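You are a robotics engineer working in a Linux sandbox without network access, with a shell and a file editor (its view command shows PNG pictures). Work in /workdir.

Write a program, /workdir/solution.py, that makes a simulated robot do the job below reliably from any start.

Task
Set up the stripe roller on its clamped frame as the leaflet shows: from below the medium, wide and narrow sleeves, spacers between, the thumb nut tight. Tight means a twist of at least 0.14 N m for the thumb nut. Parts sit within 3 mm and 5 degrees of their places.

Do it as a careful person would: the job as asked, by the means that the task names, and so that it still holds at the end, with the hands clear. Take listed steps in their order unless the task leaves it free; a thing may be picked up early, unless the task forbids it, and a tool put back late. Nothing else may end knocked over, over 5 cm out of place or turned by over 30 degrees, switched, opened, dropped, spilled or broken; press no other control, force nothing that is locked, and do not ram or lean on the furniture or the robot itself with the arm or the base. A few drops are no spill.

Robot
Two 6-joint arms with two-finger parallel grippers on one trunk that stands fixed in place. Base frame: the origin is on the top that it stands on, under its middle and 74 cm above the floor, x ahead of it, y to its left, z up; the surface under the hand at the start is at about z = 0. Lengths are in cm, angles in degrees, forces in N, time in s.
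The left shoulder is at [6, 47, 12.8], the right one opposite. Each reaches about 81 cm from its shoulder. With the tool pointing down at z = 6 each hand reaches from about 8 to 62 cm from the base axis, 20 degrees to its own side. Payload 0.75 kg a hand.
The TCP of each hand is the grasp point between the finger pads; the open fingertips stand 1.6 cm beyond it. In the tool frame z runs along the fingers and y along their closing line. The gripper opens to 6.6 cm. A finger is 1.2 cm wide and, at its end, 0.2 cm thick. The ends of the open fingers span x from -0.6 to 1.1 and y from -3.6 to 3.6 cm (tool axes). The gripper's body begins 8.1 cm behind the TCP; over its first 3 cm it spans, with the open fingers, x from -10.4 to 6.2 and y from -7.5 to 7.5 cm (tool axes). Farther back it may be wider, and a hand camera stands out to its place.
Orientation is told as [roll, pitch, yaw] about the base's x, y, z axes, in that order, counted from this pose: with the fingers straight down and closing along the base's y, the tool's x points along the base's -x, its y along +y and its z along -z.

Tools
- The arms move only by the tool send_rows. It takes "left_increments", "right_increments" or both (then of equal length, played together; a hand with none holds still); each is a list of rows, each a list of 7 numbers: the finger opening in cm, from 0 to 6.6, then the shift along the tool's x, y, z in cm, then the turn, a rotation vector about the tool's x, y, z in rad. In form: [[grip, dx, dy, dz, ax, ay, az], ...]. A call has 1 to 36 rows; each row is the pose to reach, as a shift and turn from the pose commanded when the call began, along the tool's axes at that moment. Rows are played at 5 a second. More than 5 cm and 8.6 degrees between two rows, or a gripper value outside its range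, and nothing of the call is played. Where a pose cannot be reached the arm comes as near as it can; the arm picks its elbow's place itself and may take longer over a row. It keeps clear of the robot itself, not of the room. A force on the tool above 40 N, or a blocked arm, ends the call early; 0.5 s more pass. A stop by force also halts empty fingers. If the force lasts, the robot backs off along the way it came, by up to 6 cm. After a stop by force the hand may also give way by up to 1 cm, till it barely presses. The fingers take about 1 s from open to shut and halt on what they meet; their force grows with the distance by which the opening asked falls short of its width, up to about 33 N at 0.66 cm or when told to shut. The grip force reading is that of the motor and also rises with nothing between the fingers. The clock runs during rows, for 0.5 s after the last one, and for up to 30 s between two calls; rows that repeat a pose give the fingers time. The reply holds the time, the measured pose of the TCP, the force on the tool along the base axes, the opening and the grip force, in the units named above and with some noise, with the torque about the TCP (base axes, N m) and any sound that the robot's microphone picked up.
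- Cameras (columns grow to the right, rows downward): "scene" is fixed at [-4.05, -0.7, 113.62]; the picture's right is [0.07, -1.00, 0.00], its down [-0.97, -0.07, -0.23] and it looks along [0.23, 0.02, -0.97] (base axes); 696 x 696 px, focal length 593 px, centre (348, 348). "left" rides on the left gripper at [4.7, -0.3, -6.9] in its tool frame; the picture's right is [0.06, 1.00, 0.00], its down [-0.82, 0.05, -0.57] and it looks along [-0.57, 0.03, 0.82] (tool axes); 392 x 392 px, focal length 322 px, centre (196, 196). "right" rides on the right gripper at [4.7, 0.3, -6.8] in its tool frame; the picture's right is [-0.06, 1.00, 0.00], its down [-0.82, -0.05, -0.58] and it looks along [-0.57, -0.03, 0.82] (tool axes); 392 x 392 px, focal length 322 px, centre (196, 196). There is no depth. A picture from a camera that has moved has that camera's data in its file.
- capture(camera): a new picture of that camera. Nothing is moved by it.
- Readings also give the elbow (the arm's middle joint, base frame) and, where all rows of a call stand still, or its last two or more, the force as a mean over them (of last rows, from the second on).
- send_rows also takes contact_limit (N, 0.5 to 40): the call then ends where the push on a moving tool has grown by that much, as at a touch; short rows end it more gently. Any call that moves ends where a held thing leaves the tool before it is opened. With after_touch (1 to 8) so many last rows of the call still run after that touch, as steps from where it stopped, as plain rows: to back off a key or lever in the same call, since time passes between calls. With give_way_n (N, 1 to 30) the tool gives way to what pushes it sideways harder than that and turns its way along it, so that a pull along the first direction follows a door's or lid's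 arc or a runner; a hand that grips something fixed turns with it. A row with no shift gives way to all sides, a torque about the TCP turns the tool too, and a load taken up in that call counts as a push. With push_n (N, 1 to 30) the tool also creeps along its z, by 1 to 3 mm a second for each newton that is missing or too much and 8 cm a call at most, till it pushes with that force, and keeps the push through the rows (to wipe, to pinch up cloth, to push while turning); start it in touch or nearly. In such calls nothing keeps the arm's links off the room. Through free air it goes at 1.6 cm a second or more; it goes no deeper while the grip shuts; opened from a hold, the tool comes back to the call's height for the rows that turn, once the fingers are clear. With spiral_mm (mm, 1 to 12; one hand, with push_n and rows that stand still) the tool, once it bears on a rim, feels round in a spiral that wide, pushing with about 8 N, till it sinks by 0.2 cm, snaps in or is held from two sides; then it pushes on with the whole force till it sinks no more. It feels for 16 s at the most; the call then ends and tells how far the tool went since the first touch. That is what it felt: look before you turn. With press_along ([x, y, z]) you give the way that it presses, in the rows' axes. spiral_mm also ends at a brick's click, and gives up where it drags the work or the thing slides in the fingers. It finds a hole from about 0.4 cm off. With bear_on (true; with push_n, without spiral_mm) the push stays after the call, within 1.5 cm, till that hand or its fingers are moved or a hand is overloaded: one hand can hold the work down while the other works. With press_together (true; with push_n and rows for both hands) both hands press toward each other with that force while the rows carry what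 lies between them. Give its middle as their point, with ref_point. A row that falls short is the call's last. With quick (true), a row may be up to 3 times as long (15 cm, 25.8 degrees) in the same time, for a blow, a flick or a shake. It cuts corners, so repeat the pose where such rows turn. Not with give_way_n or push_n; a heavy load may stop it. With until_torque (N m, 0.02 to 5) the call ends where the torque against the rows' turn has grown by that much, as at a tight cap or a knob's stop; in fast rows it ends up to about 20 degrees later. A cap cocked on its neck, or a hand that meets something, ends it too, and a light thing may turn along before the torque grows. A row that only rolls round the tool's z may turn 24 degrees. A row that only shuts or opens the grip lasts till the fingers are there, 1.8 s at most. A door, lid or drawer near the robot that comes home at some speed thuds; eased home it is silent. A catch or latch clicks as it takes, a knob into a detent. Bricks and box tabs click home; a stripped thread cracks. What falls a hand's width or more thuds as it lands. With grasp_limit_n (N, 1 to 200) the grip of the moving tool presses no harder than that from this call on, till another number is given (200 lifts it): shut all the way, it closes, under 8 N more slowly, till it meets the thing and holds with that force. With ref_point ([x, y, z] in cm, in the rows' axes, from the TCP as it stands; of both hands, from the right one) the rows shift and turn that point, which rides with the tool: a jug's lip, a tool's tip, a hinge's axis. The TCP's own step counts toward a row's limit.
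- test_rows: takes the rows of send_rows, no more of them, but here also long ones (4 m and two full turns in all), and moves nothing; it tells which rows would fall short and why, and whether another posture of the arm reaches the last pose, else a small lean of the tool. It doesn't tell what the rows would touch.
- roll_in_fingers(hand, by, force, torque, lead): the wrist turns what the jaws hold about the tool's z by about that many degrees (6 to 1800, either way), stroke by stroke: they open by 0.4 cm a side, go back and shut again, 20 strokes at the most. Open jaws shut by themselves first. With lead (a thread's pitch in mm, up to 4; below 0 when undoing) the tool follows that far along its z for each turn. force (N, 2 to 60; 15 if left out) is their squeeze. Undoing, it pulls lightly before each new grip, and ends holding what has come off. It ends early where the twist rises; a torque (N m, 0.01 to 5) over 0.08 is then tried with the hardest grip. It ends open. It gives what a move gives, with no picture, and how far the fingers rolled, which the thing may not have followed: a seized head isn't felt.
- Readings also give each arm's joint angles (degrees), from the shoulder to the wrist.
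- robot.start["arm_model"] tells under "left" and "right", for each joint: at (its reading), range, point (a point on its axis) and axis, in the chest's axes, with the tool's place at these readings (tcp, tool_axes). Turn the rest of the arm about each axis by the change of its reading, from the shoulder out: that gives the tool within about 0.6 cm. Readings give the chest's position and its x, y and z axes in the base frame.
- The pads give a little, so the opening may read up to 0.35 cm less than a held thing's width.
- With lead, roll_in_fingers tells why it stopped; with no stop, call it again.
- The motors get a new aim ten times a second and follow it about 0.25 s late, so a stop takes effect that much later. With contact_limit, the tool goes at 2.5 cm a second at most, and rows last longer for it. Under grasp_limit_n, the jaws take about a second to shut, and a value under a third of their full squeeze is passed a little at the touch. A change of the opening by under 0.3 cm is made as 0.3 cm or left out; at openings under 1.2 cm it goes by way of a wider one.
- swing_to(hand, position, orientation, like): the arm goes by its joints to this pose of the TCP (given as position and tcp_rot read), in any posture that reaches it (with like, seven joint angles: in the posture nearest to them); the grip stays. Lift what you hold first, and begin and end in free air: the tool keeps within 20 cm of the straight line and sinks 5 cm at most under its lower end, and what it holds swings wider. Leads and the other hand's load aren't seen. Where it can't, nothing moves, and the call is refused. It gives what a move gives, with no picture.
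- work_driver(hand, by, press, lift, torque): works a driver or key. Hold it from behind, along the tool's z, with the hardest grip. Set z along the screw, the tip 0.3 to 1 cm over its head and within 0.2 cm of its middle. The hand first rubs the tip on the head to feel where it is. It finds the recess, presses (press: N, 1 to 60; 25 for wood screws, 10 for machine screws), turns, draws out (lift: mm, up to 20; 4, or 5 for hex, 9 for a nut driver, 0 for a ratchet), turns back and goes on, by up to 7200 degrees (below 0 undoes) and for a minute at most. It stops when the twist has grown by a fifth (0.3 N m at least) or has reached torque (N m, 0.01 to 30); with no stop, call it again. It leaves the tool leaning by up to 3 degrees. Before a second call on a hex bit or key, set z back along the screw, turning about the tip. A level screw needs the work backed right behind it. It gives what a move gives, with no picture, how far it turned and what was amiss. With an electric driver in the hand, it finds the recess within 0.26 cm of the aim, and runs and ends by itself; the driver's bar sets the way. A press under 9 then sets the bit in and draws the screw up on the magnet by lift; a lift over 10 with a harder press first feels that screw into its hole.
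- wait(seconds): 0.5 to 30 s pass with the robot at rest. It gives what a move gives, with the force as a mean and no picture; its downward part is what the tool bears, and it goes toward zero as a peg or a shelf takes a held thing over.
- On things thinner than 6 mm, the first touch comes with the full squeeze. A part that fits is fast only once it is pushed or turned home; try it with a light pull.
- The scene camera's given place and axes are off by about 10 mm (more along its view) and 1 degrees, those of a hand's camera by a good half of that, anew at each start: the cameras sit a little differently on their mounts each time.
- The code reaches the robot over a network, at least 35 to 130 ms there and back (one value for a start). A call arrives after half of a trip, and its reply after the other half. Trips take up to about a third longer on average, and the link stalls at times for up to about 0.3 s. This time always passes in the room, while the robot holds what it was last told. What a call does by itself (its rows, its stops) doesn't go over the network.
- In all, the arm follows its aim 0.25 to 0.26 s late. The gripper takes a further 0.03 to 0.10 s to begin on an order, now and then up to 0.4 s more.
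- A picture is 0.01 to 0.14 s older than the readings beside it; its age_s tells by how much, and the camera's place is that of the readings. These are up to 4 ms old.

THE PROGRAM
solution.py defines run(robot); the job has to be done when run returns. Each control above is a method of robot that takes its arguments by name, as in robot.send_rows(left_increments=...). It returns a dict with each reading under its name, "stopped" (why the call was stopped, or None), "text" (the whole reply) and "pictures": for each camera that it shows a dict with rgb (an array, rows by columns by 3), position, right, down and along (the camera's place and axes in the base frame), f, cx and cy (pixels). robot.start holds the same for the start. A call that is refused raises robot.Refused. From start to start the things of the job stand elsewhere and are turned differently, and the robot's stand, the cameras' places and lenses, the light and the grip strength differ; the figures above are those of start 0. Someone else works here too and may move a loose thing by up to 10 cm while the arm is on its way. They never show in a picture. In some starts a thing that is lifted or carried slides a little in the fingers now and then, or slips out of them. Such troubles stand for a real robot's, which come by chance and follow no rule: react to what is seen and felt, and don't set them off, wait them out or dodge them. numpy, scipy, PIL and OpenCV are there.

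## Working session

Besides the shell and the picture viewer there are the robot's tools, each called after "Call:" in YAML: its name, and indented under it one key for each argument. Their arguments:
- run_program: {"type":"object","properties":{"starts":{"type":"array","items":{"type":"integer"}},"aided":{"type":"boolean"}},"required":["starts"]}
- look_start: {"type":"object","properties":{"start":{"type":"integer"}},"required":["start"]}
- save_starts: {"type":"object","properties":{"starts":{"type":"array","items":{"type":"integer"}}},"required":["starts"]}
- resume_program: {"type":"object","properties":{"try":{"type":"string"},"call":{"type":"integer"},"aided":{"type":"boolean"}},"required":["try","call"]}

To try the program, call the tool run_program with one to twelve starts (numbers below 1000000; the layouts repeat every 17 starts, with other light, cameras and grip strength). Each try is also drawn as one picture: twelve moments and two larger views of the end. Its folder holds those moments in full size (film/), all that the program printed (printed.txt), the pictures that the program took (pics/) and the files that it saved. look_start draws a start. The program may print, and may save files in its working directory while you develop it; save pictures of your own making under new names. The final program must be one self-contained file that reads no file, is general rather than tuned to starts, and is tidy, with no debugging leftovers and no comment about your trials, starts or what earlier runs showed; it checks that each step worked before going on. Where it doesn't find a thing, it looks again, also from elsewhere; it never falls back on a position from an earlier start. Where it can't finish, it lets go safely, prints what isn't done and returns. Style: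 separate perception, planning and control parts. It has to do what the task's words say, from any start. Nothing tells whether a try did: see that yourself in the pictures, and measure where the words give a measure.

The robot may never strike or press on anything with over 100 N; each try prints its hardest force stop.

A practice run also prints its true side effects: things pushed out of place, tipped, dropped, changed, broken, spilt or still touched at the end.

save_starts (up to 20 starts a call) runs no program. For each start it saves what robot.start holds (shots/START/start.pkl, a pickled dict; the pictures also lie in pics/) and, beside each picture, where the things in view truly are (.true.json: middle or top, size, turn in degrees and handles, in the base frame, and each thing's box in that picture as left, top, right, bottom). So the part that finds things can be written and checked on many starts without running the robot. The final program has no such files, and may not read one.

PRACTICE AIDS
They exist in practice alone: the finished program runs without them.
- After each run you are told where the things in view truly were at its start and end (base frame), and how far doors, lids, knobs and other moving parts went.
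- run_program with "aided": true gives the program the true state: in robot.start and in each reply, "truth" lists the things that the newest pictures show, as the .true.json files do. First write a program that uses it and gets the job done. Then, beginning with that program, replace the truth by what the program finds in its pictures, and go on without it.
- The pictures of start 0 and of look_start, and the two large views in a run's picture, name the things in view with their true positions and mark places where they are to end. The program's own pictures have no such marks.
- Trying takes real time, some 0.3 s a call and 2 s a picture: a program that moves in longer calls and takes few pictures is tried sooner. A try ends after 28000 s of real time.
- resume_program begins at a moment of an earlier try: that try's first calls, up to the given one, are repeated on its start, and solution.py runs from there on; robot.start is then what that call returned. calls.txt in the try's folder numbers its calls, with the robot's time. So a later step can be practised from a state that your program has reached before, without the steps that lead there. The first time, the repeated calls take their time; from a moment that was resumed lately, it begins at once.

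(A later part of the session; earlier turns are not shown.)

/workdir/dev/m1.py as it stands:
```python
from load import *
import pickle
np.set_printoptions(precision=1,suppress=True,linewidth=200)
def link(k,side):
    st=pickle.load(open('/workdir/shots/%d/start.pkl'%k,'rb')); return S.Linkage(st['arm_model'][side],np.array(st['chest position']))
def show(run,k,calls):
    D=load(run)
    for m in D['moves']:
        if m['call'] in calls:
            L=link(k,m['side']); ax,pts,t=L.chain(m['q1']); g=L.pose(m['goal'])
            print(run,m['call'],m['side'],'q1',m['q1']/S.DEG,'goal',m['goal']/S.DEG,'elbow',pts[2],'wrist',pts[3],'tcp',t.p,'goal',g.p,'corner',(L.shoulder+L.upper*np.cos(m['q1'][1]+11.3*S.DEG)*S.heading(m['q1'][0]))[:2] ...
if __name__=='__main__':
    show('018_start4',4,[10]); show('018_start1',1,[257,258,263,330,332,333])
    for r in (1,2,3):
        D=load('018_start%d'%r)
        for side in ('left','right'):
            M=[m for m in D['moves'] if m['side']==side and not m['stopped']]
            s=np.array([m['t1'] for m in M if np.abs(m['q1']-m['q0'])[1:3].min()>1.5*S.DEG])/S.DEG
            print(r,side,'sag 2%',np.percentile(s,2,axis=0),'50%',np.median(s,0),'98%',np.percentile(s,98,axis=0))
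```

```bash
cd /workdir/dev; cat src/30*
```

```text
# ======================================================================== perception: pictures

# hue, hue tolerance (degrees) and least saturation after white balance
HUES = {"yellow": (57, 17, 0.4), "orange": (25, 9, 0.62), "blue": (220, 20, 0.3),
        "green": (133, 30, 0.25), "red": (2, 9, 0.45), "wood": (33, 8, 0.33)}


def ramp(x, low, high):
    return np.clip((x - low) / (high - low), 0, 1)


def lookup(image, uv):
    """Bilinear samples of an image at points of any leading shape; zero outside it."""
    flat = uv.reshape(len(uv), -1, 2).astype(np.float32)
    return cv2.remap(image, flat, None, cv2.INTER_LINEAR).reshape(uv.shape[:-1] + image.shape[2:])


def edge_directions(channels):
    """Edge direction as a doubled angle, of length near 1 on a clear edge."""
    gx = cv2.Sobel(channels, cv2.CV_32F, 1, 0) / 8
    gy = cv2.Sobel(channels, cv2.CV_32F, 0, 1) / 8
    xx, xy, yy = (gx * gx).sum(2), (gx * gy).sum(2), (gy * gy).sum(2)
    return np.dstack([xx - yy, 2 * xy]) / (xx + yy + 0.04)[..., None]


def camera_pose(picture):
    left, _, right = np.linalg.svd(np.column_stack([picture[k] for k in ("right", "down", "along")]))
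    return Pose(picture["position"], left @ right)


class View:
    """A picture, its camera's pose, and the pixels that something in front makes useless."""

    def __init__(self, picture, pose=None):
        self.rgb = np.asarray(picture["rgb"], np.float32)
        self.pose = pose or camera_pose(picture)
        self.f = picture["f"]
        self.centre = np.array([picture["cx"], picture["cy"]]) - 0.5
        self.clear = np.zeros(self.rgb.shape[:2], np.float32)
        self.clear[3:-3, 3:-3] = 1
        self._colours = {}

    def project(self, points):
        q = self.pose.local(points)
        return self.f * q[..., :2] / np.maximum(q[..., 2:], 0.5) + self.centre

    def on_level(self, uv, height):
        """Where the rays through pixels meet a level plane."""
        uv = np.asarray(uv, float)
        rays = np.concatenate([(uv - self.centre) / self.f, np.ones_like(uv[..., :1])], -1) @ self.pose.R.T
        return self.pose.p + rays * (height - self.pose.p[2]) / np.minimum(rays[..., 2:], -1e-3)

    def without(self, hulls, margin=2):
        """The same view with the outlines of some convex bodies (corner lists) masked."""
        other = object.__new__(View)
        other.__dict__.update(self.__dict__, clear=self.clear.copy())
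        for corners in hulls:
            corners = corners[self.pose.local(corners)[:, 2] > 0.5]
            if len(corners) > 2:
                outline = cv2.convexHull(np.round(self.project(corners)).astype(np.int32))
                cv2.fillConvexPoly(other.clear, outline, 0)
                cv2.polylines(other.clear, [outline], True, 0, 2 * margin + 1)
        return other

    @cached_property
    def channels(self):
        """Brightness and two colour differences, on a scale with even noise."""
        r, g, b = np.moveaxis(np.sqrt(self.rgb + 8), 2, 0)
        return cv2.GaussianBlur(np.dstack([(r + g + b) / 3, 0.8 * (r - g), 0.8 * b - 0.4 * (r + g)]),
                                (0, 0), 0.7)

    @cached_property
    def edges(self):
        return edge_directions(self.channels)

    @cached_property
    def hsv(self):
        """Hue, saturation and value, with the commonest dull colour as grey of value 1."""
        smooth = cv2.GaussianBlur(self.rgb, (0, 0), 0.9) + 2
        value = smooth.max(2)
        dull = (smooth.min(2) > 0.68 * value) & (value > 50) & (value < 235)
        if dull.sum() < 100:
            dull[:] = True
        cast = np.median(smooth[dull] / smooth[dull].mean(1, keepdims=True), 0)
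        return cv2.cvtColor((smooth / cast / np.median(value[dull])).astype(np.float32), cv2.COLOR_RGB2HSV)

    def colour(self, name):
        """How well each pixel suits a colour, from 0 to 1."""
        if name not in self._colours:
            hue, saturation, value = np.moveaxis(self.hsv, 2, 0)
            dull = 1 - ramp(saturation, 0.25, 0.4)
            if name in HUES:
                middle, tolerance, least = HUES[name]
                off = np.abs((hue - middle + 180) % 360 - 180)
                suits = (1 - ramp(off, tolerance - 3, tolerance + 3)) * ramp(saturation, least - 0.1, least + 0.05)
            elif name == "black":
                suits = (1 - ramp(value, 0.55, 1.0)) * (1 - ramp(saturation, 0.4, 0.55))
            elif name == "white":
                suits = dull * ramp(value, 0.45, 1.3)
            elif name == "print":
                busy = cv2.GaussianBlur(np.linalg.norm(self.edges, axis=2), (0, 0), 4)
                suits = ramp(busy, 0.15, 0.4) * cv2.GaussianBlur(dull * ramp(value, 0.9, 1.3), (0, 0), 3)
            else:
                suits = dull * ramp(value, 0.15, 0.4)
            self._colours[name] = suits.astype(np.float32)
        return self._colours[name]


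# ======================================================================== perception: shapes

class Shape:
    """Turned bodies on one axis, boxes, and loose straight edges, in their own frame."""

    def __init__(self, bodies=(), boxes=(), lines=(), patches=()):
        self.bodies = bodies      # (section, colour or None)
        self.boxes = boxes        # only hide things
        self.lines = lines        # (start, end)
        self.patches = patches    # (points, colour)

    def hides(self, eye, points):
        """Which points the shape hides from the eye."""
        ray = points - eye
        ray = np.where(np.abs(ray) < 1e-9, 1e-9, ray)
        reach = 1 - 0.06 / np.linalg.norm(ray, axis=1)
        hidden = np.zeros(len(points), bool)
        for low, high in self.boxes:
            t = (np.array([low, high])[:, None] - eye) / ray
            enter, leave = t.min(0).max(1), t.max(0).min(1)
            hidden |= (enter < np.minimum(leave, reach - 0.01)) & (leave > 0)
        if not self.bodies:
            return hidden
        faces = np.vstack([np.hstack([s, np.roll(s, -1, 0)]) for s, _ in self.bodies])
        flat = np.abs(faces[:, 1] - faces[:, 3]) < 1e-6
        a, b, c, rise = (ray[:, :2] ** 2).sum(1), ray[:, :2] @ eye[:2], eye[:2] @ eye[:2], ray[:, 2]
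        r0, h0, r1, _ = faces[flat].T[..., None]
        t = (h0 - eye[2]) / rise
        r = np.sqrt(np.maximum(a * t * t + 2 * b * t + c, 0))
        hidden |= ((t > 0) & (t < reach) & ((r - r0) * (r - r1) < 0)).any(0)
        r0, h0, r1, h1 = faces[~flat].T[..., None]
        slope = (r1 - r0) / (h1 - h0)
        at_eye = r0 + slope * (eye[2] - h0)
        a, b, c = a - (slope * rise) ** 2 + 1e-9, b - at_eye * slope * rise, c - at_eye ** 2
        root = np.sqrt(np.maximum(b * b - a * c, 0))
        for t in ((-b - root) / a, (-b + root) / a):
            h = eye[2] + t * rise
            hidden |= ((root > 0) & (t > 0) & (t < reach) & ((h - h0) * (h - h1) < 0)).any(0)
        return hidden

    def outline(self, eye, f):
        """Visible edge points about 3 px apart: rows of place, direction and weight."""
        rows = []

        def add_line(start, end):
            seen = f * angle_between(start - eye, end - eye)
            count = int(np.clip(seen / 3, 1, 80))
            share = (np.arange(count)[:, None] + 0.5) / count
            rows.append(np.hstack([start + share * (end - start), np.tile([*unit(end - start), 1], (count, 1))]))

        for start, end in self.lines:
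            add_line(np.array(start, float), np.array(end, float))
        facing, away = np.arctan2(eye[1], eye[0]), np.hypot(eye[0], eye[1])
        for section, _ in self.bodies:
            step = np.roll(section, -1, 0) - section
            normal = unit(np.column_stack([step[:, 1], -step[:, 0]]))
            for i, (r, h) in enumerate(section):
                if r <= 0:
                    continue
                count = int(np.clip(2 * r * f / np.hypot(away, eye[2] - h), 12, 120))
                angle = np.arange(count) * 2 * np.pi / count
                to_eye = np.column_stack([away * np.cos(angle) - r, np.full(count, eye[2] - h)])
                before, after = to_eye @ normal[i - 1] > 0, to_eye @ normal[i] > 0
                at_wall = min(abs(normal[i - 1, 1]), abs(normal[i, 1])) < 0.1
                weight = np.where(before != after, 1.0, 0.4 * (before & at_wall))
                cos, sin, zero = np.cos(angle + facing), np.sin(angle + facing), np.zeros(count)
                rows.append(np.column_stack([r * cos, r * sin, zero + h, -sin, cos, zero, weight])[weight > 0])
                if normal[i, 0] > 0.99 and away > r:
                    for side in (-1, 1):
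                        foot = r * heading(facing + side * np.arccos(r / away)) + h * UP
                        add_line(foot, foot + step[i, 1] * UP)
        rows = np.vstack(rows)
        return rows[~self.hides(eye, rows[:, :3])]

    def surface(self, eye):
        """Visible points on the faces, by colour."""
        found = list(self.patches)
        around = np.array([heading(a) for a in np.arange(16) * np.pi / 8])
        for section, colour in self.bodies:
            spots = [a + (b - a) * (k + 0.5) / n for a, b in zip(section, np.roll(section, -1, 0))
                     for n in [int(np.linalg.norm(b - a) / 1.5 + 0.85)] for k in range(n)]
            if colour:
                found.append((np.vstack([r * around + h * UP for r, h in spots if r > 0]), colour))
        return [(points[~self.hides(eye, points)], colour) for points, colour in found]


def loop(corners):
    return list(zip(corners, np.roll(corners, -1, 0)))


def top_of(box):
    return box_corners(*box)[[1, 3, 7, 5]]


def spread(corners, count=5):
    """Points inside a parallelogram."""
    shares = (np.arange(count) + 0.5) / count
    return np.array([corners[0] + u * (corners[1] - corners[0]) + v * (corners[3] - corners[0])
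                     for u, v in product(shares, shares)])


def part_shape(part):
    return Shape([(part.section, part.colour)])


def roller_shape(fitted):
    """The frame with the parts that are on its rod."""
    bodies = [(ROD_SECTION, None), (WASHER_SECTION, None)]
    bodies += [(part.section + [0, part.seat], part.colour) for part in fitted]
    handle = np.array([[0, y, HANDLE[1][2] + 0.02] for y in (-10.5, -11.5, -12.5, -13.5, -19.0, -20.0)])
    return Shape(bodies, (POST, HANDLE), loop(top_of(BOARD)) + loop(top_of(POST)),
                 [(spread(top_of(BOARD)), "wood"), (spread(top_of(POST), 3), "wood"), (handle, "red")])


def stack_shape(fitted):
    """The parts on the rod without it: until the upper cap is on they may lean a little."""
    return Shape([(part.section + [0, part.seat], part.colour) for part in fitted])


def leaflet_page():
    (back, high), half = LEAFLET_RIDGE, LEAFLET_HALF_WIDTH
    return np.array([[0, -half, 0], [0, half, 0], [back, half, high], [back, -half, high]], float)


def fingers_shape(width):
    """The edges of both fingers that their own camera sees."""
    lines = []
    for side in (-1, 1):
        tip, near, far = (finger_slice(side, width, back) for back in (0, 2.3, 5.5))
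        lines += [(tip[0], tip[1]), (tip[1], far[1]), (tip[3], near[3]), (tip[0], near[0])]
    return Shape(lines=lines)


def finger_hulls(tool, width):
    return [tool.place(np.vstack([finger_slice(side, width, back) for back in (0, 2, 4.5, 6, 7.5)]))
            for side in (-1, 1)]


# ======================================================================== perception: fitting

@dataclass
class Guess:
    """Where a shape may be: spreads of shift and turn along its own axes, about a pivot."""
    pose: Pose
    shift: tuple
    tilt: float
    spin: float = 0.0
    pivot: tuple = (0, 0, 0)

    @property
    def spreads(self):
        return np.maximum([*np.broadcast_to(self.shift, 3), self.tilt, self.tilt, self.spin], 1e-5)

    def moved(self, x):
        rotation, pivot = turn(x[3:]), np.array(self.pivot, float)
        return self.pose @ Pose(x[:3] + pivot - rotation @ pivot, rotation)


@dataclass
class Fit:
    pose: Pose
    covariance: np.ndarray   # of the pivot's shift and of the turn, in base axes
    pivot: np.ndarray
    support: float           # share of the visible outline that lies on an edge
    colour: float            # how well the faces have their colour
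    seen: float              # share of the outline that is in view
    score: float

    def covariance_at(self, point):
        """Covariance of the shift at another point of the shape, and of the turn."""
        carry = np.eye(6)
        carry[:3, 3:] = np.cross(point - self.pivot, np.eye(3))
        return carry @ self.covariance @ carry.T


def traced(view, shape, pose, pivot, screens):
    """The outline in the picture: own points, weights, pixels, normals, and how a move shifts them."""
    rows = shape.outline(pose.local(view.pose.p), view.f)
    points = pose.place(rows[:, :3])
    keep = view.pose.local(points)[:, 2] > 1
    for other, where in screens:
        keep &= ~other.hides(where.local(view.pose.p), where.local(points))
    rows, points = rows[keep], points[keep]
    uv = view.project(points)
    along = unit(view.project(points + 0.01 * rows[:, 3:6] @ pose.R.T) - uv)
    normal = np.column_stack([-along[:, 1], along[:, 0]])
    depth = view.pose.local(points)[:, 2:]
    pull = np.hstack([normal * view.f, -((uv - view.centre) * normal).sum(1, keepdims=True)]) / depth
    pull = pull @ view.pose.R.T @ pose.R
    return rows[:, :3], rows[:, 6], uv, normal, np.hstack([pull, np.cross(rows[:, :3] - pivot, pull)])


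def nearest_edges(view, uv, normal, span):
    """Offset along each normal to the most fitting edge, and that edge's strength."""
    offsets = np.arange(-span - 1, span + 1.25, 0.5)
    across = np.column_stack([normal[:, 1], -normal[:, 0]])
    centres = uv[:, None] + offsets[:, None] * normal[:, None]
    limit = np.array(view.clear.shape[::-1]) - 1
    values = sum(lookup(view.channels, np.clip(centres + k * across[:, None], 0, limit)) for k in (-1, 0, 1)) / 3
    slope = np.linalg.norm(values[:, 2:] - values[:, :-2], axis=2)
    before, here, after, offsets = slope[:, :-2], slope[:, 1:-1], slope[:, 2:], offsets[2:-2]
    peaks = here * (here >= before) * (here > after)
    best = np.arange(len(uv)), (np.sqrt(peaks) * np.exp(-0.5 * (offsets / span) ** 2)).argmax(1)
    bend = np.minimum(before[best] - 2 * here[best] + after[best], -1e-6)
    return offsets[best[1]] + 0.5 * np.clip(0.5 * (before[best] - after[best]) / bend, -1, 1), peaks[best]


def candidates(view, shape, guess, screens, count, budget):
    """Best moves from a grid over the guess's spread, and the grid's step in pixels."""
    points, weight, uv, normal, jacobian = traced(view, shape, guess.pose, guess.pivot, screens)
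    near = np.flatnonzero((np.abs(uv - view.centre) < view.centre + 30).all(1))
    if len(near) < 8:
        return [], 0
    near = near[np.linspace(0, len(near) - 1, min(len(near), 150)).astype(int)]
    points, weight, normal = points[near], weight[near], normal[near]
    scaled = jacobian[near] * guess.spreads
    power, modes = np.linalg.eigh(scaled.T @ scaled / len(near))
    sizes, step = np.sqrt(np.maximum(power, 1e-9)), 1.5
    while np.prod(2 * np.floor(2.6 * sizes / step) + 1) > budget:
        step *= 1.1
    axes = [np.arange(-n, n + 1) * step / size for size in sizes for n in [int(2.6 * size / step)]]
    grid = np.stack(np.meshgrid(*axes), -1).reshape(-1, 6)
    grid = grid[(grid ** 2).sum(1) < 9]
    moves = grid @ modes.T * guess.spreads
    edges = cv2.GaussianBlur(view.edges * view.clear[..., None], (0, 0), 0.6 * step)
    wanted = np.column_stack([normal[:, 0] ** 2 - normal[:, 1] ** 2, 2 * normal[:, 0] * normal[:, 1]])
    wanted *= weight[:, None] / weight.sum() * max(1.0, 0.5 * step)
    faces = [face for face in shape.surface(guess.pose.local(view.pose.p)) if len(face[0])]
    to_camera, pivot = view.pose.inverse() @ guess.pose, np.array(guess.pivot, float)
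    scores = -0.004 * (grid ** 2).sum(1)
    for start in range(0, len(grid), 4000):
        chunk = slice(start, start + 4000)
        spins = (to_camera.R @ turn(moves[chunk, 3:])).astype(np.float32)
        origins = to_camera.place(moves[chunk, :3] + pivot).astype(np.float32)

        def pixels(own):
            q = (own - pivot).astype(np.float32) @ spins.transpose(0, 2, 1) + origins[:, None]
            return q[..., :2] / np.maximum(q[..., 2:], 0.5) * np.float32(view.f) + view.centre.astype(np.float32)

        scores[chunk] += lookup(edges, pixels(points)).reshape(len(spins), -1) @ wanted.ravel()
        for own, colour in faces:
            suits = lookup(view.colour(colour) * view.clear, pixels(own[::len(own) // 30 + 1]))
            scores[chunk] += 0.4 * suits.mean(1) / len(faces)
    best = []
    for _ in range(count):
        k = scores.argmax()
        if np.isfinite(scores[k]):
            best.append(moves[k])
            scores[np.linalg.norm((grid - grid[k]) * sizes, axis=1) < 1.8 * step] = -np.inf
    return best, step


def refine(view, shape, guess, x, span, screens):
    """Pull the outline onto the picture's edges, starting from move x."""
    prior = np.diag(guess.spreads ** -2.0)
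    spans = [s for s in (12, 9, 7, 5, 4, 3, 2.5) if s <= span] + [2, 2, 1.5, 1.5]
    for span in spans:
        pose = guess.moved(x)
        _, weight, uv, normal, jacobian = traced(view, shape, pose, guess.pivot, screens)
        clear = lookup(view.clear, uv) > 0.99 if len(uv) else np.zeros(0, bool)
        if clear.sum() < 8:
            return None
        seen = weight[clear].sum() / weight.sum()
        weight, jacobian = weight[clear], jacobian[clear]
        offset, strength = nearest_edges(view, uv[clear], normal[clear], span)
        sure = ramp(strength, 0.06, 0.25)
        trust = weight * sure * min(1.0, 60 / weight.sum()) / 0.35 ** 2
        change = np.zeros(6)
        for _ in range(5):
            miss = offset - jacobian @ change
            robust = trust / (1 + (miss / (0.28 * span)) ** 2)
            information = jacobian.T @ (jacobian * robust[:, None]) + prior
            change += np.linalg.solve(information, jacobian.T @ (robust * miss) - prior @ (x + change))
        x = x + change
    pose = guess.moved(x)
    support = float(weight @ (sure * np.exp(-(miss / 1.0) ** 2)) / weight.sum())
    suits = []
    for own, colour in shape.surface(pose.local(view.pose.p)):
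        uv = view.project(pose.place(own))
        if len(uv):
            suits += list(lookup(view.colour(colour), uv)[lookup(view.clear, uv) > 0.99])
    colour = float(np.mean(suits)) if suits else 0.5
    to_base = np.kron(np.eye(2), pose.R)
    score = (support + 0.4 * colour) * min(1.0, seen / 0.5) ** 0.25 - 0.004 * x @ prior @ x
    return Fit(pose, to_base @ np.linalg.inv(information) @ to_base.T, pose.place(guess.pivot),
               support, colour, seen, score)


def fit_shape(view, shape, guess, screens=(), count=4, budget=40000):
    """The best fit of a shape near a guess, or None. Screens are (shape, pose) in front of it."""
    moves, step = candidates(view, shape, guess, screens, count, budget)
    fits = [refine(view, shape, guess, x, 1.5 * step + 1, screens) for x in moves]
    return max(filter(None, fits), key=lambda fit: fit.score, default=None)
```

```bash
cd /workdir/dev; cat src/40*; cat dbg.py resume.py build.py ed.py lg; cat t8.py; ls /workdir /workdir/runs
```

```text
# ======================================================================== perception: the table

TABLE = ((-10.0, -56.0), (68.0, 56.0))


class TableMap:
    """A view redrawn from straight above, on level planes over the table."""

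    def __init__(self, view, step):
        self.view, self.step = view, step
        x, y = (np.arange(low, high, step) for low, high in zip(*TABLE))
        self.points = np.dstack([*np.meshgrid(x, y, indexing="ij"), np.zeros((len(x), len(y)))])
        self._pixels = {}

    def level(self, image, height):
        if height not in self._pixels:
            self._pixels[height] = self.view.project(self.points + height * UP)
        return lookup(image, self._pixels[height])

    def offsets(self, reach):
        steps = np.arange(-int(reach / self.step), int(reach / self.step) + 1) * self.step
        return np.dstack([*np.meshgrid(steps, steps, indexing="ij"), np.zeros((len(steps),) * 2)])

    def share(self, colour, height, region):
        """How much of a region round each place has the colour."""
        suits = self.level(self.view.colour(colour) * self.view.clear, height)
        return cv2.filter2D(suits, -1, np.float32(region / region.sum()))

    def circle(self, radius, height):
        """How much of a circle round each place lies on edges."""
        edges = edge_directions(self.level(self.view.channels, height))
        edges *= self.level(self.view.clear, height)[..., None]
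        x, y, _ = np.moveaxis(self.offsets(radius + 0.5), 2, 0)
        band, angle = np.exp(-((np.hypot(x, y) - radius) / self.step) ** 2), 2 * np.arctan2(x, y)
        return sum(cv2.filter2D(edges[..., k], -1, np.float32(band * wave(angle) / band.sum()))
                   for k, wave in enumerate((np.cos, np.sin)))

    def peaks(self, score, count, apart):
        places = []
        for _ in range(count):
            places.append(self.points.reshape(-1, 3)[score.argmax()])
            score = np.where(np.linalg.norm(self.points - places[-1], axis=2) < apart, -9, score)
        return places


def likely_places(table, part, count):
    """Places on the table where the upper faces of an upright part may show."""
    distance = np.linalg.norm(table.offsets(part.radius + 1), axis=2)
    rims, faces = [], []
    for (outer, height), (inner, other) in zip(part.section, np.roll(part.section, -1, 0)):
        if abs(height - other) < 1e-6 and outer > inner:
            rims += [table.circle(r, height) for r in (outer + 0.1, inner - 0.1) if r > 0.5]
            faces.append(table.share(part.colour, height, (distance <= outer) & (distance >= inner)))
    score = np.mean(rims, 0) + np.mean(faces, 0) * (0.3 if part.colour == "grey" else 0.7)
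    if part.colour == "black":
        score -= 0.7 * table.share("black", 0.0, abs(distance - part.radius - 0.8) < 0.2)
    return table.peaks(score, count, 2.5)


def cylinder_hull(pose, radius, low, high):
    rim = radius * np.array([heading(a) for a in np.arange(12) * np.pi / 6])
    return pose.place(np.vstack([rim + low * UP, rim + high * UP]))


def part_hull(part, pose):
    return cylinder_hull(pose, part.radius, 0, part.height)


def is_good(fit, part):
    """Whether a fit shows the part. The grey cap has the table's colour and only faint edges."""
    least_support, least_colour = {"grey": (0.4, 0.6), "white": (0.55, 0.15), "black": (0.5, 0.45)}.get(
        part.colour, (0.4, 0.4))
    return bool(fit) and fit.support > least_support and fit.colour > least_colour


def is_clear(fit):
    """Whether a fit from close by, where sheen and shade change the colours, shows its shape."""
    return bool(fit) and fit.support > 0.45 and fit.colour > 0.1


def fit_standing(view, part, place, spread=0.4):
    fit = fit_shape(view, part_shape(part), Guess(Pose(place), (spread, spread, 0.2), 1 * DEG), count=2, budget=1500)
    return fit if is_good(fit, part) else None


def find_parts(view, parts):
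    """Fits of those of the parts that stand upright in the view."""
    found = {}
    for colour in ("yellow", "orange", "blue", "green", "white", "black", "grey"):
        alike = [part for part in parts if part.colour == colour]
        if not alike:
            continue
        table = TableMap(view, 0.2)
        places = likely_places(table, alike[0], 4)
        tops = [place + alike[0].height * UP for place in places]
        fits = [[fit_standing(view, part, view.on_level(view.project(top), part.height) * [1, 1, 0]) for top in tops]
                for part in alike]
        scores = [[fit.score if fit else 0 for fit in row] for row in fits]
        for i, k in zip(*linear_sum_assignment(scores, maximize=True)):
            if fits[i][k]:
                found[alike[i]] = fits[i][k]
                view = view.without([part_hull(alike[i], fits[i][k].pose)], 1)
    return found


def find_frame(view):
    table, best = TableMap(view, 0.5), (-1, None)
    offsets = table.offsets(26)
    for yaw in np.arange(0, 360, 6) * DEG:
        own = offsets @ about_z(yaw)

        def over(box, rim=0.0):
            return ((own[..., :2] > np.array(box[0][:2]) - rim) & (own[..., :2] < np.array(box[1][:2]) + rim)).all(2)

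        score = (table.share("wood", BOARD[1][2], over(BOARD)) + 0.7 * table.share("red", HANDLE[1][2] - 1, over(HANDLE))
                 - table.share("wood", BOARD[1][2], over(BOARD, 2.5) & ~over(BOARD, 0.5)))
        best = max(best, (score.max(), Pose(table.peaks(score, 1, 0)[0], about_z(yaw))), key=lambda pair: pair[0])
    guess = Guess(best[1], (0.8, 1.0, 0.2), 0.5 * DEG, 3 * DEG, (0, -9, 0))
    fit = fit_shape(view, roller_shape([]), guess)
    return fit if fit and fit.support > 0.4 and fit.colour > 0.4 else None


def find_leaflet(view):
    """Pose of the leaflet, whose page faces the robot, or None."""
    page, best = leaflet_page(), (0.2, None)
    inside = spread(page, 7)
    outside = np.array([a + (b - a) * s for a, b in loop(page + 2 * unit(page - page.mean(0)) * [1.6, 1, 1.6])
                        for s in np.arange(8) / 8])
    places = TableMap(view, 1.5).points.reshape(-1, 1, 3)
    printed = view.colour("print") * view.clear
    for yaw in np.arange(-40, 41, 5) * DEG:
        def share(points):
            uv = view.project(places + points @ about_z(yaw).T)
            return lookup(printed, uv).sum(1) / np.maximum(lookup(view.clear, uv).sum(1), 0.7 * len(points))

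        score = share(inside) - share(outside)
        best = max(best, (score.max(), Pose(places[score.argmax(), 0], about_z(yaw))), key=lambda pair: pair[0])
    shape = Shape(lines=loop(page), patches=[(inside, "print")])
    fit = best[1] and fit_shape(view, shape, Guess(best[1], (1.2, 1.2, 0.3), 0.7 * DEG, 3 * DEG))
    return fit.pose if fit else None




# ---------------------------------------------------------------- development hooks
import sys as _sys, time as _time, pickle as _pickle, os as _os, traceback as _tb
_sys.path.insert(0, '/workdir/dev')
import viz as _viz
_log = open('log.txt', 'w'); _print = print; _brief = []
def print(*a, **k):
    _print(*a, file=_log, flush=True, **k)
    if str(a[0]).startswith(('Trying', 'Giving', 'Not done', 'Done', 'CRASH', 'END', '   SOUND', '>')): _print('[%d]' % _D['calls'], *a)
np.set_printoptions(precision=2, suppress=True, linewidth=200)
class _S: traced = staticmethod(traced); lookup = staticmethod(lookup); nearest_edges = staticmethod(nearest_edges)
_D = dict(n=0, pic=0, truth=None, moves=[], ims={}, t0=_time.time(), fits=[], calls=0, raw={})
_os.makedirs('fit', exist_ok=True)
def _wrap(owner, name):
    def deco(f):
        old = owner[name] if isinstance(owner, dict) else getattr(owner, name)
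        new = lambda *a, **k: f(old, *a, **k)
        owner.__setitem__(name, new) if isinstance(owner, dict) else setattr(owner, name, new)
    return deco
@_wrap(Link, 'picture')
def _(old, self, camera):
    rep = self.robot.capture(camera=camera); _D['calls'] += 1; _D['pic'] = _D['calls']; _D['cam'] = camera; _D['truth'] = rep.get('truth')
    q = rep['pictures'][camera]; _D['raw']['%03d_%s' % (_D['pic'], camera)] = dict(q, rgb=cv2.imencode('.png', np.asarray(q['rgb']))[1])
    return q
@_wrap(Link, 'call')
def _(old, self, name, **k):
    r = old(self, name, **k); _D['calls'] += 1; _D['truth'] = r.get('truth')
    if r.get('sound') or 'sound' in r['text'] or 'heard' in r['text']: print('   SOUND[%d]' % _D['calls'], [l for l in r['text'].split('\n') if 'sound' in l or 'heard' in l])
    if r['stopped'] or name != 'send_rows' or 'push_n' in k or 'short' in r['text']: print('   [%d] %s stopped=%s | %s' % (_D['calls'], name, r['stopped'], [l[:200] for l in r['text'].split('\n') if 'short' in l]))
    return r
@_wrap(globals(), 'fit_shape')
def _(old, view, shape, guess, screens=(), **k):
    t = _time.time(); f = old(view, shape, guess, screens, **k)
    if view.rgb.shape[0] > 500 or k.get('budget', 9999) < 2000: return f
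    who = _sys._getframe(2).f_code.co_name; key = '%03d_%s' % (_D['pic'], _D.get('cam'))
    txt = '%s %s' % (who, 'None' if not f else 's%.2f c%.2f v%.2f' % (f.support, f.colour, f.seen))
    print('     fit', key, txt, '' if not f else 'd %s tilt %s' % (f.pivot - guess.pose.place(guess.pivot), f.pose.axis[:2] / DEG), '%.1fs' % (_time.time() - t))
    n = _D['ims'].get(key, (None, 0)); im = _viz.overlay(_S, view, [(shape, f.pose if f else guess.pose, screens)], text='\n' * n[1] + key + ' ' + txt, im=n[0])
    _D['ims'] = {key: (im, n[1] + 1)}; cv2.imwrite('fit/%s.jpg' % key, im)
    _D['fits'].append(dict(key=key, f=view.f, who=who, cam=(view.pose.p, view.pose.R), clear=np.packbits(view.clear > .5), shape=shape.__dict__, screens=[(s.__dict__, p.p, p.R) for s, p in screens],
                           guess=(guess.pose.p, guess.pose.R, guess.shift, guess.tilt, guess.spin, guess.pivot), fit=f and (f.pose.p, f.pose.R, f.support, f.colour)))
    return f
@_wrap(Arm, 'follow')
def _(old, self, way, *a, **k):
    L = self.linkage; rec = dict(side=self.side, n=len(way), prev=L.angles(way[-2]) - self.offsets if len(way) > 1 else L.angles(self.read), q0=L.angles(self.read), a0=L.angles(self.aim), t0=self.sag, goal=L.angles(way[-1]) - self.offsets, load=bool(self.load))
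    r = old(self, way, *a, **k); rec.update(q1=L.angles(self.read), a1=L.angles(self.aim), t1=self.sag, stopped=r, call=_D['calls']); _D['moves'].append(rec)
    print('     mv[%d] %s n%d %s err %s %s lead %s F %s w %.2f' % (_D['calls'], self.side[0], len(way), _sys._getframe(3).f_code.co_name, self.tool.place(FINGERTIP) - way[-1].place(FINGERTIP), np.round(turn_vector(self.tool.R @ way[-1].R.T) / DEG, 1), self.aim.p - self.read.p, self.reading('force'), self.width))
    return r
@_wrap(Arm, 'learn')
def _(old, self, fit, height, *a):
    r = old(self, fit, height, *a); print('     learn', self.side, self.offsets / DEG, 'left tilt', r.axis[:2] / DEG, 'pos', r.p); return r
@_wrap(Arm, 'find_mount')
def _(old, self):
    m = self.mount; r = old(self); print('   mount', self.side, r, self.mount.p - m.p, turn_vector(self.mount.R @ m.R.T) / DEG); return r
@_wrap(Arm, 'set_grip')
def _(old, self, opening, **k):
    old(self, opening, **k); print('   grip[%d]' % _D['calls'], self.side, opening, '->', self.width, self.reading('finger_force'))
@_wrap(Arm, 'spin')
def _(old, self, to, *a, **k):
    r = old(self, to, *a, **k); print('   spin[%d] %.0f twist %.2f w %.2f' % (_D['calls'], self.spin_angle / DEG, self.twist, self.width), self.reading('force'), _truth('nut', 'yaw')); return r
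for _n in ('plan_part', 'plan_relay'):
    @_wrap(globals(), _n)
    def _(old, *a, **k):
        r = old(*a, **k); print('PLAN', a[2].name, r); return r
@_wrap(Job, 'height_on_roller')
def _(old, self, arm, part):
    r = old(self, arm, part); print('SEAT', part.name, r, _truth(part.name)); return r
@_wrap(globals(), 'fused')
def _(old, offsets):
    r = old(offsets); sc = np.array([1, 1, 1, 1 / DEG, 1 / DEG])
    print('   OFFSET', r[0][:5] * sc, '%.2f' % r[1], '<-', *[o[:5] * sc for o, _ in offsets])
    return r
def _truth(name, what='tilt'):
    T = _D['truth'] or []; T = T['things'] if isinstance(T, dict) else T
    return [(t['centre'], t.get(what)) for t in T if all(w in t['name'] for w in name.split())]
@_wrap(Job, 'measure')
def _(old, self, arm, height, *a):
    r = old(self, arm, height, *a); print('   measured at', round(height, 2), 'truth', _truth(arm.load[0].name), 'grip', arm.load[1].place(arm.load[0].grip_height * UP), arm.load[1].axis / DEG); return r
for _n in [n for n in ('survey', 'pick', 'put_on', 'get_ready', 'put_down', 'screw_on', 'clear_hands', 'search') if hasattr(Job, n)]:
    def _mk(n):
        @_wrap(Job, n)
        def _(old, self, *a, **k):
            print('== %s call %d sim %.0f real %.0f' % (n, _D['calls'], self.link.readings['time_s'], _time.time() - _D['t0']))
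            r = old(self, *a, **k)
            if n == 'survey': print('   room', self.room.frame and self.room.frame.p, {p.name.split()[0]: q.p[:2].round(1).tolist() for p, q in self.room.loose.items()})
            return r
    _mk(_n)
class _P(_pickle.Pickler):
    def persistent_id(self, o):
        if isinstance(o, Part): return ('part', o.name)
        if isinstance(o, Link): return ('link', 0)
        if isinstance(o, type) and o.__name__ in globals() and globals()[o.__name__] is o and o.__module__ == Job.__module__: return ('cls', o.__name__)
def _U(f, link):
    class U(_pickle.Unpickler):
        def persistent_load(self, k): return link if k[0] == 'link' else globals()[k[1]] if k[0] == 'cls' else [p for p in LEAFLET_ORDER if p.name == k[1]][0]
    return U(f).load()
def _save(job):
    _os.makedirs('state', exist_ok=True)
    _P(open('state/%03d.pkl' % _D['calls'], 'wb')).dump(job.__dict__)
for _n in [n for n in ('survey', 'put_on', 'screw_on') if hasattr(Job, n)]:
    @_wrap(Job, _n)
    def _(old, self, *a, **k):
        _save(self); return old(self, *a, **k)
@_wrap(globals(), 'run')
def _(old, robot):
    if robot.start['time_s'] < 0.5: return old(robot)
    g = {}; exec(open('/workdir/dev/resume.py').read(), globals(), g)
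    job = object.__new__(Job); job.__dict__.update(_U(open(g['STATE'], 'rb'), Link(robot))); _D['calls'] = int(g['STATE'][-7:-4])
    g['go'](job)
@_wrap(globals(), 'run')
def _(old, robot):
    try: old(robot)
    except Exception: print('CRASH', _tb.format_exc())
    finally:
        _pickle.dump(dict(moves=_D['moves'], fits=_D['fits'], raw=_D['raw']), open('dbg.pkl', 'wb')); print('END calls', _D['calls'], 'real %.0f' % (_time.time() - _D['t0']))
STATE='/workdir/runs/018_start1/state/253.pkl'
def go(job):
    arm=job.arms['right']; R=job.link.robot; L=arm.linkage; w=job.arms['left']
    for a in (arm,w): a.sag=np.zeros(6); a.aim=a.read
    job.park(); rng=np.random.default_rng(0); out=[]
    def test(tools):
        rows=[[6.0,*map(float,(arm.aim.inverse()@t).p),*map(float,turn_vector((arm.aim.inverse()@t).R))] for t in tools]
        return R.test_rows(right_increments=rows)['text']
    far={'a':balls(np.array([[99,99,99.]]))}
    def sample(kind,n,draw,obst,lo,hi):
        k=0
        while k<n:
            t=draw()
            if L.ease(t)<0.3 or not lo<Space(L,obst).gap(t)<hi: continue
            swing,away,rise=L.wrist(t); mid=L.with_wrist(swing,max(away-3,30) if kind!='arm' else 25,22 if kind!='arm' else 32,t.R)
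            out.append((kind,t.p,t.R,test([mid,t]),(w.read.p,w.read.R))); k+=1
    def foot():
        p=L.shoulder*[1,1,0]+rng.uniform(13,26)*heading(rng.uniform(-0.3,1.8))
        return grasp(GREEN,p+rng.choice([0,0,7])*UP,L.bearing(p)+rng.uniform(-2,2),rng.uniform(0,42)*DEG)
    def trunk():
        p=rng.uniform(7,18)*heading(rng.uniform(-1.5,0.8))
        return grasp(GREEN,p+rng.choice([0,0,7])*UP,L.bearing(p)+rng.uniform(-2,2),rng.uniform(0,42)*DEG)
    sample('foot',160,foot,far,0.5,5)
    sample('trunk',120,trunk,{'t':job.room.obstacles()['trunk']},0,5)
    job.travel(w,grasp(GREEN,job.room.frame.place(22*UP),-1.1,28*DEG))
    def watch():
        p=job.room.frame.place(rng.uniform(18,24)*UP)
        return aimed(arm.mount,p,L.bearing(p)+rng.uniform(-0.9,0.9),rng.uniform(10,50)*DEG,rng.uniform(12,22))
    sample('arm',100,watch,{'o':arm_balls(w.linkage,w.read,OPEN)},0,5)
    _pickle.dump(out,open('self.pkl','wb'))
import glob,sys
src=''.join(open(f).read() for f in sorted(glob.glob('/workdir/dev/src/*.py'))).rstrip()+'\n'
open('/workdir/dev/sol.py','w').write(src)
if len(sys.argv)>1:
    extra=''.join(open('/workdir/dev/'+f).read() for f in sys.argv[1:] if f!='final')
    open('/workdir/solution.py','w').write(src+extra)
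def sub(f,a,b,n=1):
    import glob
    f=glob.glob('/workdir/dev/src/%s*'%f)[0] if f[0].isdigit() else f
    s=open(f).read(); assert s.count(a)>=1,(f,a); assert n==0 or s.count(a)==n,(f,a,s.count(a)); open(f,'w').write(s.replace(a,b))
def between(f,a,b,new):
    import glob
    f=glob.glob('/workdir/dev/src/%s*'%f)[0]; s=open(f).read(); i=s.index(a); j=s.index(b,i+1) if b else len(s); open(f,'w').write(s[:i]+new+s[j:])
#!/bin/bash
awk -v a=$2 -v b=$3 'match($0,/(mv|grip|spin|   )\[[0-9]+\]|fit [0-9]+/){s=substr($0,RSTART,RLENGTH); gsub(/[^0-9]/,"",s); n=s+0} n>=a&&n<=b' /workdir/runs/$1*/log.txt | sed 's/  */ /g' | cut -c1-${4:-170}
from t4 import *
import sol as S
def dry(i):
    s,r=room_of(i); L={h:Linkage(s['arm_model'][h],np.array(s['chest position'])) for h in('left','right')}; t=time.time()
    class Rb: start=s
    job=Job(Rb); job.room=r; log=[]; worst=[9,None]
    class A(Arm):
        tool=None; width=6.6
    for h,a in job.arms.items():
        tl=a.tool; a.__class__=A; a.tool=tl; a.frame=r.frame
    def travel(arm,goal,beside=None,tag=''):
        sp=Space(arm.linkage,job.obstacles(arm),arm.width,arm.load,beside); w=None
        try: w=route(sp,arm.tool,goal)
        except Trouble:
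            print(i,cur,arm.side,'goal',goal.p,arm.linkage.angles(goal)/DEG,'ease %.1f'%arm.linkage.ease(goal),{getattr(k,'name',k):round(Space(arm.linkage,{k:v}).gap(goal),1) for k,v in job.obstacles(arm).items() if Space(arm.linkage,{k:v}).gap(goal)<5}); raise
        g=min(sp.gap(x) for x in w)
        if g<0.8: log.append('%s:%s %.1f(%.1f,%.1f)'%(cur[0],tag or sys._getframe(1).f_code.co_name,g,sp.gap(arm.tool),sp.gap(goal)))
        arm.tool=goal
    job.travel=travel; cur=['start']
    job.park()
    for arm in job.arms.values(): travel(arm,plan_watch(arm.linkage,arm.mount,job.obstacles(arm),r.frame.place(10*UP),nearest=28,best_tilt=25*DEG))
    out=[]
    for part in LEAFLET_ORDER:
        cur[0]=part.name[:4]
        if part not in r.loose: r.fitted.append(part); out.append('?'); continue
        while True:
            job.park()
            p=plan_part(L,r,part,[]) or plan_relay(L,r,part,[]); arm=job.arms[p.side]; place=r.loose[part].p
            out.append('%s%d%s'%(p.side[0],round(p.tilt/DEG),'' if p.place is None else '*'))
            g=grasp(part,place,p.pick_azimuth,p.tilt); travel(arm,backed(g,STANDOFF),tag='standoff')
            arm.load=part,g.inverse()@Pose(place); arm.width=part.grip_width; del r.loose[part]; arm.tool=g.shifted(3*UP)
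            if p.place is None: break
            g=arm.holding(p.place,p.put_azimuth); travel(arm,g.shifted(5*UP),tag='relay'); arm.load=None; arm.tool=backed(g,7); r.loose[part]=Pose(p.place)
        az=p.put_azimuth
        travel(arm,arm.holding(r.frame.place((ROD_TIP+1.4+(0.8 if part is NUT else 1.5))*UP),az),tag='over')
        job.watch(arm,az,ROD_TIP-0.7,az)
        if part is TUBE:
            arm.tool=arm.holding(r.frame.place((part.entry+0.7)*UP),az); job.watch(arm,az,part.entry,az)
        sp=Space(arm.linkage,r.obstacles(),part.release,beside='roller')
        low=lowest_release(sp,part.seat,lambda h:arm.holding(r.frame.place(h*UP),az))
        if low>part.seat+0.1: out[-1]+='(%.1f)'%(low-part.seat)
        arm.tool=backed(arm.holding(r.frame.place(low*UP),az),3.5 if part is NUT else 7); arm.load=None; arm.width=part.release; r.fitted.append(part)
        a=job.other(arm) if part is NUT else arm
        travel(a,plan_watch(a.linkage,a.mount,job.obstacles(a),r.frame.place(max(part.seat,9)*UP)),tag='seat')
    job.park()
    print(i,' '.join(out),'|',log,'%.0fs'%(time.time()-t),flush=True)
for i in map(int,sys.argv[1:]):
    try: dry(i)
    except Trouble as e:
        import traceback; print(i,'TROUBLE',e,[f.name+':%d'%f.lineno for f in traceback.extract_tb(e.__traceback__)],flush=True)
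/workdir:
dev
pics
runs
shots
solution.py
start0

/workdir/runs:
002_start1
003_start0
004_start0
005_start0
006_start0
007_start0
008_start0
009_start0
010_start0
011_start0
012_start0
013_start0
014_start0
015_start0
016_start0
017_start0
018_start1
018_start2
018_start3
018_start4
019_start1
020_start1
021_start1
021_start2
021_start4
021_start5
021_start6
021_start7
```

```bash
cd /workdir/dev; cat t4.py | head -30; cat fs.py m4.py m5.py; grep -n "screw_on\|PLAN thumb" ../runs/021_start2/log.txt ../runs/021_start6/log.txt ../runs/021_start1/log.txt
```

```text
import sol as S, time, sys, pickle
from sol import *
from viz import *
np.set_printoptions(precision=1,suppress=True,linewidth=200)
key={'grey':GREY_CAP,'core':TUBE,'medium':MEDIUM,'blue spacer':BLUE,'wide':WIDE,'green':GREEN,'narrow':NARROW,'orange':ORANGE_CAP,'thumb':NUT}
def room_of(i):
    s=pickle.load(open(f'../shots/{i}/start.pkl','rb')); v=View(s['pictures']['scene'])
    T=json.load(open(f'../shots/{i}/pics/000_scene.true.json'))['things']
    tr={p:np.array(t['centre'])*[1,1,0] for t in T for k,p in key.items() if t['name'].startswith(k)}
    r=Room(); r.leaflet=find_leaflet(v); r.frame=find_frame(v).pose; P=find_parts(v.without(r.hulls()),[BLUE,ORANGE_CAP,TUBE])
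    r.shift(np.median([tr[p]-P[p].pose.p for p in P],0)*[1,1,0]); r.frame=Pose(r.frame.p*[1,1,0]); r.loose={p:Pose(c) for p,c in tr.items()}
    return s,r
if __name__=='__main__':
  for i in map(int,sys.argv[1:]):
    s,r=room_of(i); L={h:Linkage(s['arm_model'][h],np.array(s['chest position'])) for h in('left','right')}
    print('start',i,r.frame.p)
    for part in LEAFLET_ORDER:
        if part in r.loose:
            t=time.time(); ob=r.obstacles(); out=[]
            for h,l in L.items():
                for tilt in (0,20,27,34,41):
                    a=plan_pick(l,ob,part,r.loose[part].p,tilt*DEG)
                    b=a and plan_fitting(l,{k:v for k,v in ob.items() if k is not part},part,r.frame,tilt*DEG)
                    if a and b: out.append((round(a[0]+b[0],1),h[0],tilt,round(a[0],1),round((a[1]-l.bearing(r.loose[part].p))/DEG),round(b[0],1),round((b[1]-l.bearing(r.frame.p))/DEG)))
            print('  ',part.name[:6],r.loose[part].p[:2],'%.1fs'%(time.time()-t),[tuple(x if isinstance(x,str) else float(x) for x in o) for o in sorted(out,reverse=True)[:2]])
            del r.loose[part]
        r.fitted.append(part)
import sys,glob,os,cv2,numpy as np
if os.path.exists('/workdir/dev/s.png'): os.remove('/workdir/dev/s.png')
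run=glob.glob('/workdir/runs/%s*'%sys.argv[1])[0]; ims=[]
have={int(os.path.basename(f).split('_')[0]):f for f in glob.glob(run+'/fit/*.jpg')}
for n in sys.argv[2:]:
    n=int(n); k=sorted(have)[n] if n<0 else min(have,key=lambda h:abs(h-n))
    ims.append(cv2.resize(cv2.imread(have[k]),(392,392),interpolation=cv2.INTER_AREA))
cols=min(len(ims),4 if len(ims)!=6 else 3)
while len(ims)%cols: ims.append(ims[0]*0)
cv2.imwrite('/workdir/dev/s.png',np.vstack([np.hstack(ims[i:i+cols]) for i in range(0,len(ims),cols)]))
from m1 import *
import sys
np.set_printoptions(precision=2,suppress=True,linewidth=200)
run,k,a,b=sys.argv[1],int(sys.argv[2]),int(sys.argv[3]),int(sys.argv[4])
D=load(run)
for m in D['moves']:
    if a<=m['call']<=b:
        d=lambda x:(x/S.DEG)[[0,1,2,4]]
        print(m['call'],'q0',d(m['q0']),'want',d(m['goal']-m['q0']),'did',d(m['q1']-m['q0']),'behind0',d(m['a0']-m['q0']),'behind1',d(m['a1']-m['q1']),'sag',d(m['t0']))
from m1 import *
hand=np.vstack([S.box_balls(S.Pose(),b,0.5) for b in S.HAND_BOXES])[:,:3]
def rep(L,q,tag):
    t=L.pose(q); P=(t.place(hand)-L.shoulder*[1,1,0])@S.about_z(q[0]); r=np.hypot(P[:,0],P[:,1]); r[P[:,2]>19]=99; i=r.argmin()
    print(tag,'q',q/S.DEG,'tcp',t.p,'r %.1f'%r[i],'at',P[i],'hand pt',hand[i])
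D=load('021_start7'); L=link(7,'right')
for m in D['moves']:
    if m['call'] in (269,279,289,299): rep(L,m['q1'],'stop'); rep(L,m['goal'],'   goal')
D=load('018_start1'); L=link(1,'right')
for m in D['moves']:
    if m['call'] in (258,333): rep(L,m['q1'],'stop')
O=pickle.load(open('/workdir/runs/020_start1/self.pkl','rb'))
for k,p,R,txt,w in O:
    if 'body' in txt: rep(L,L.angles(S.Pose(p,R)),txt[txt.index('short by'):][:15])
../runs/021_start2/log.txt:757:PLAN thumb nut None
../runs/021_start2/log.txt:758:PLAN thumb nut Plan(side='left', tilt=0.4886921905584123, pick_azimuth=np.float64(-0.6011641139288525), put_azimuth=np.float64(-1.6696838209154425), place=array([18.,  0.,  0.]))
../runs/021_start2/log.txt:786:PLAN thumb nut Plan(side='right', tilt=0.03490658503988659, pick_azimuth=np.float64(1.318892144247659), put_azimuth=np.float64(0.995201937982069), place=None)
../runs/021_start2/log.txt:800:== screw_on call 462 sim 651 real 454
../runs/021_start2/log.txt:928:PLAN thumb nut None
../runs/021_start2/log.txt:929:PLAN thumb nut Plan(side='right', tilt=0.4886921905584123, pick_azimuth=np.float64(-0.6809328688777221), put_azimuth=np.float64(0.9715521201177106), place=array([18.,  0.,  0.]))
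../runs/021_start2/log.txt:941:PLAN thumb nut None
../runs/021_start2/log.txt:942:PLAN thumb nut Plan(side='right', tilt=0.3490658503988659, pick_azimuth=np.float64(-0.6809328688777221), put_azimuth=np.float64(1.3206179705165766), place=array([18.,  0.,  0.]))
../runs/021_start2/log.txt:954:PLAN thumb nut None
../runs/021_start2/log.txt:955:PLAN thumb nut Plan(side='right', tilt=0.6108652381980153, pick_azimuth=np.float64(-0.6809328688777221), put_azimuth=np.float64(1.8442167461148755), place=array([18.,  0.,  0.]))
../runs/021_start6/log.txt:652:PLAN thumb nut None
../runs/021_start6/log.txt:653:PLAN thumb nut Plan(side='left', tilt=0.7330382858376184, pick_azimuth=np.float64(-1.522256201790488), put_azimuth=np.float64(-1.8446671873668765), place=array([18.,  0.,  0.]))
../runs/021_start6/log.txt:678:PLAN thumb nut Plan(side='right', tilt=0.06981317007977318, pick_azimuth=np.float64(1.3212340274836096), put_azimuth=np.float64(0.9976173023042496), place=None)
../runs/021_start6/log.txt:692:== screw_on call 391 sim 562 real 397
../runs/021_start1/log.txt:642:PLAN thumb nut None
../runs/021_start1/log.txt:643:PLAN thumb nut Plan(side='left', tilt=0.3490658503988659, pick_azimuth=np.float64(-0.9390612710204198), put_azimuth=np.float64(-1.6009135673582502), place=array([14., -8.,  0.]))
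../runs/021_start1/log.txt:671:PLAN thumb nut Plan(side='right', tilt=0.0, pick_azimuth=np.float64(1.3678391382059045), put_azimuth=np.float64(1.0810605890506164), place=None)
../runs/021_start1/log.txt:685:== screw_on call 383 sim 563 real 406
```

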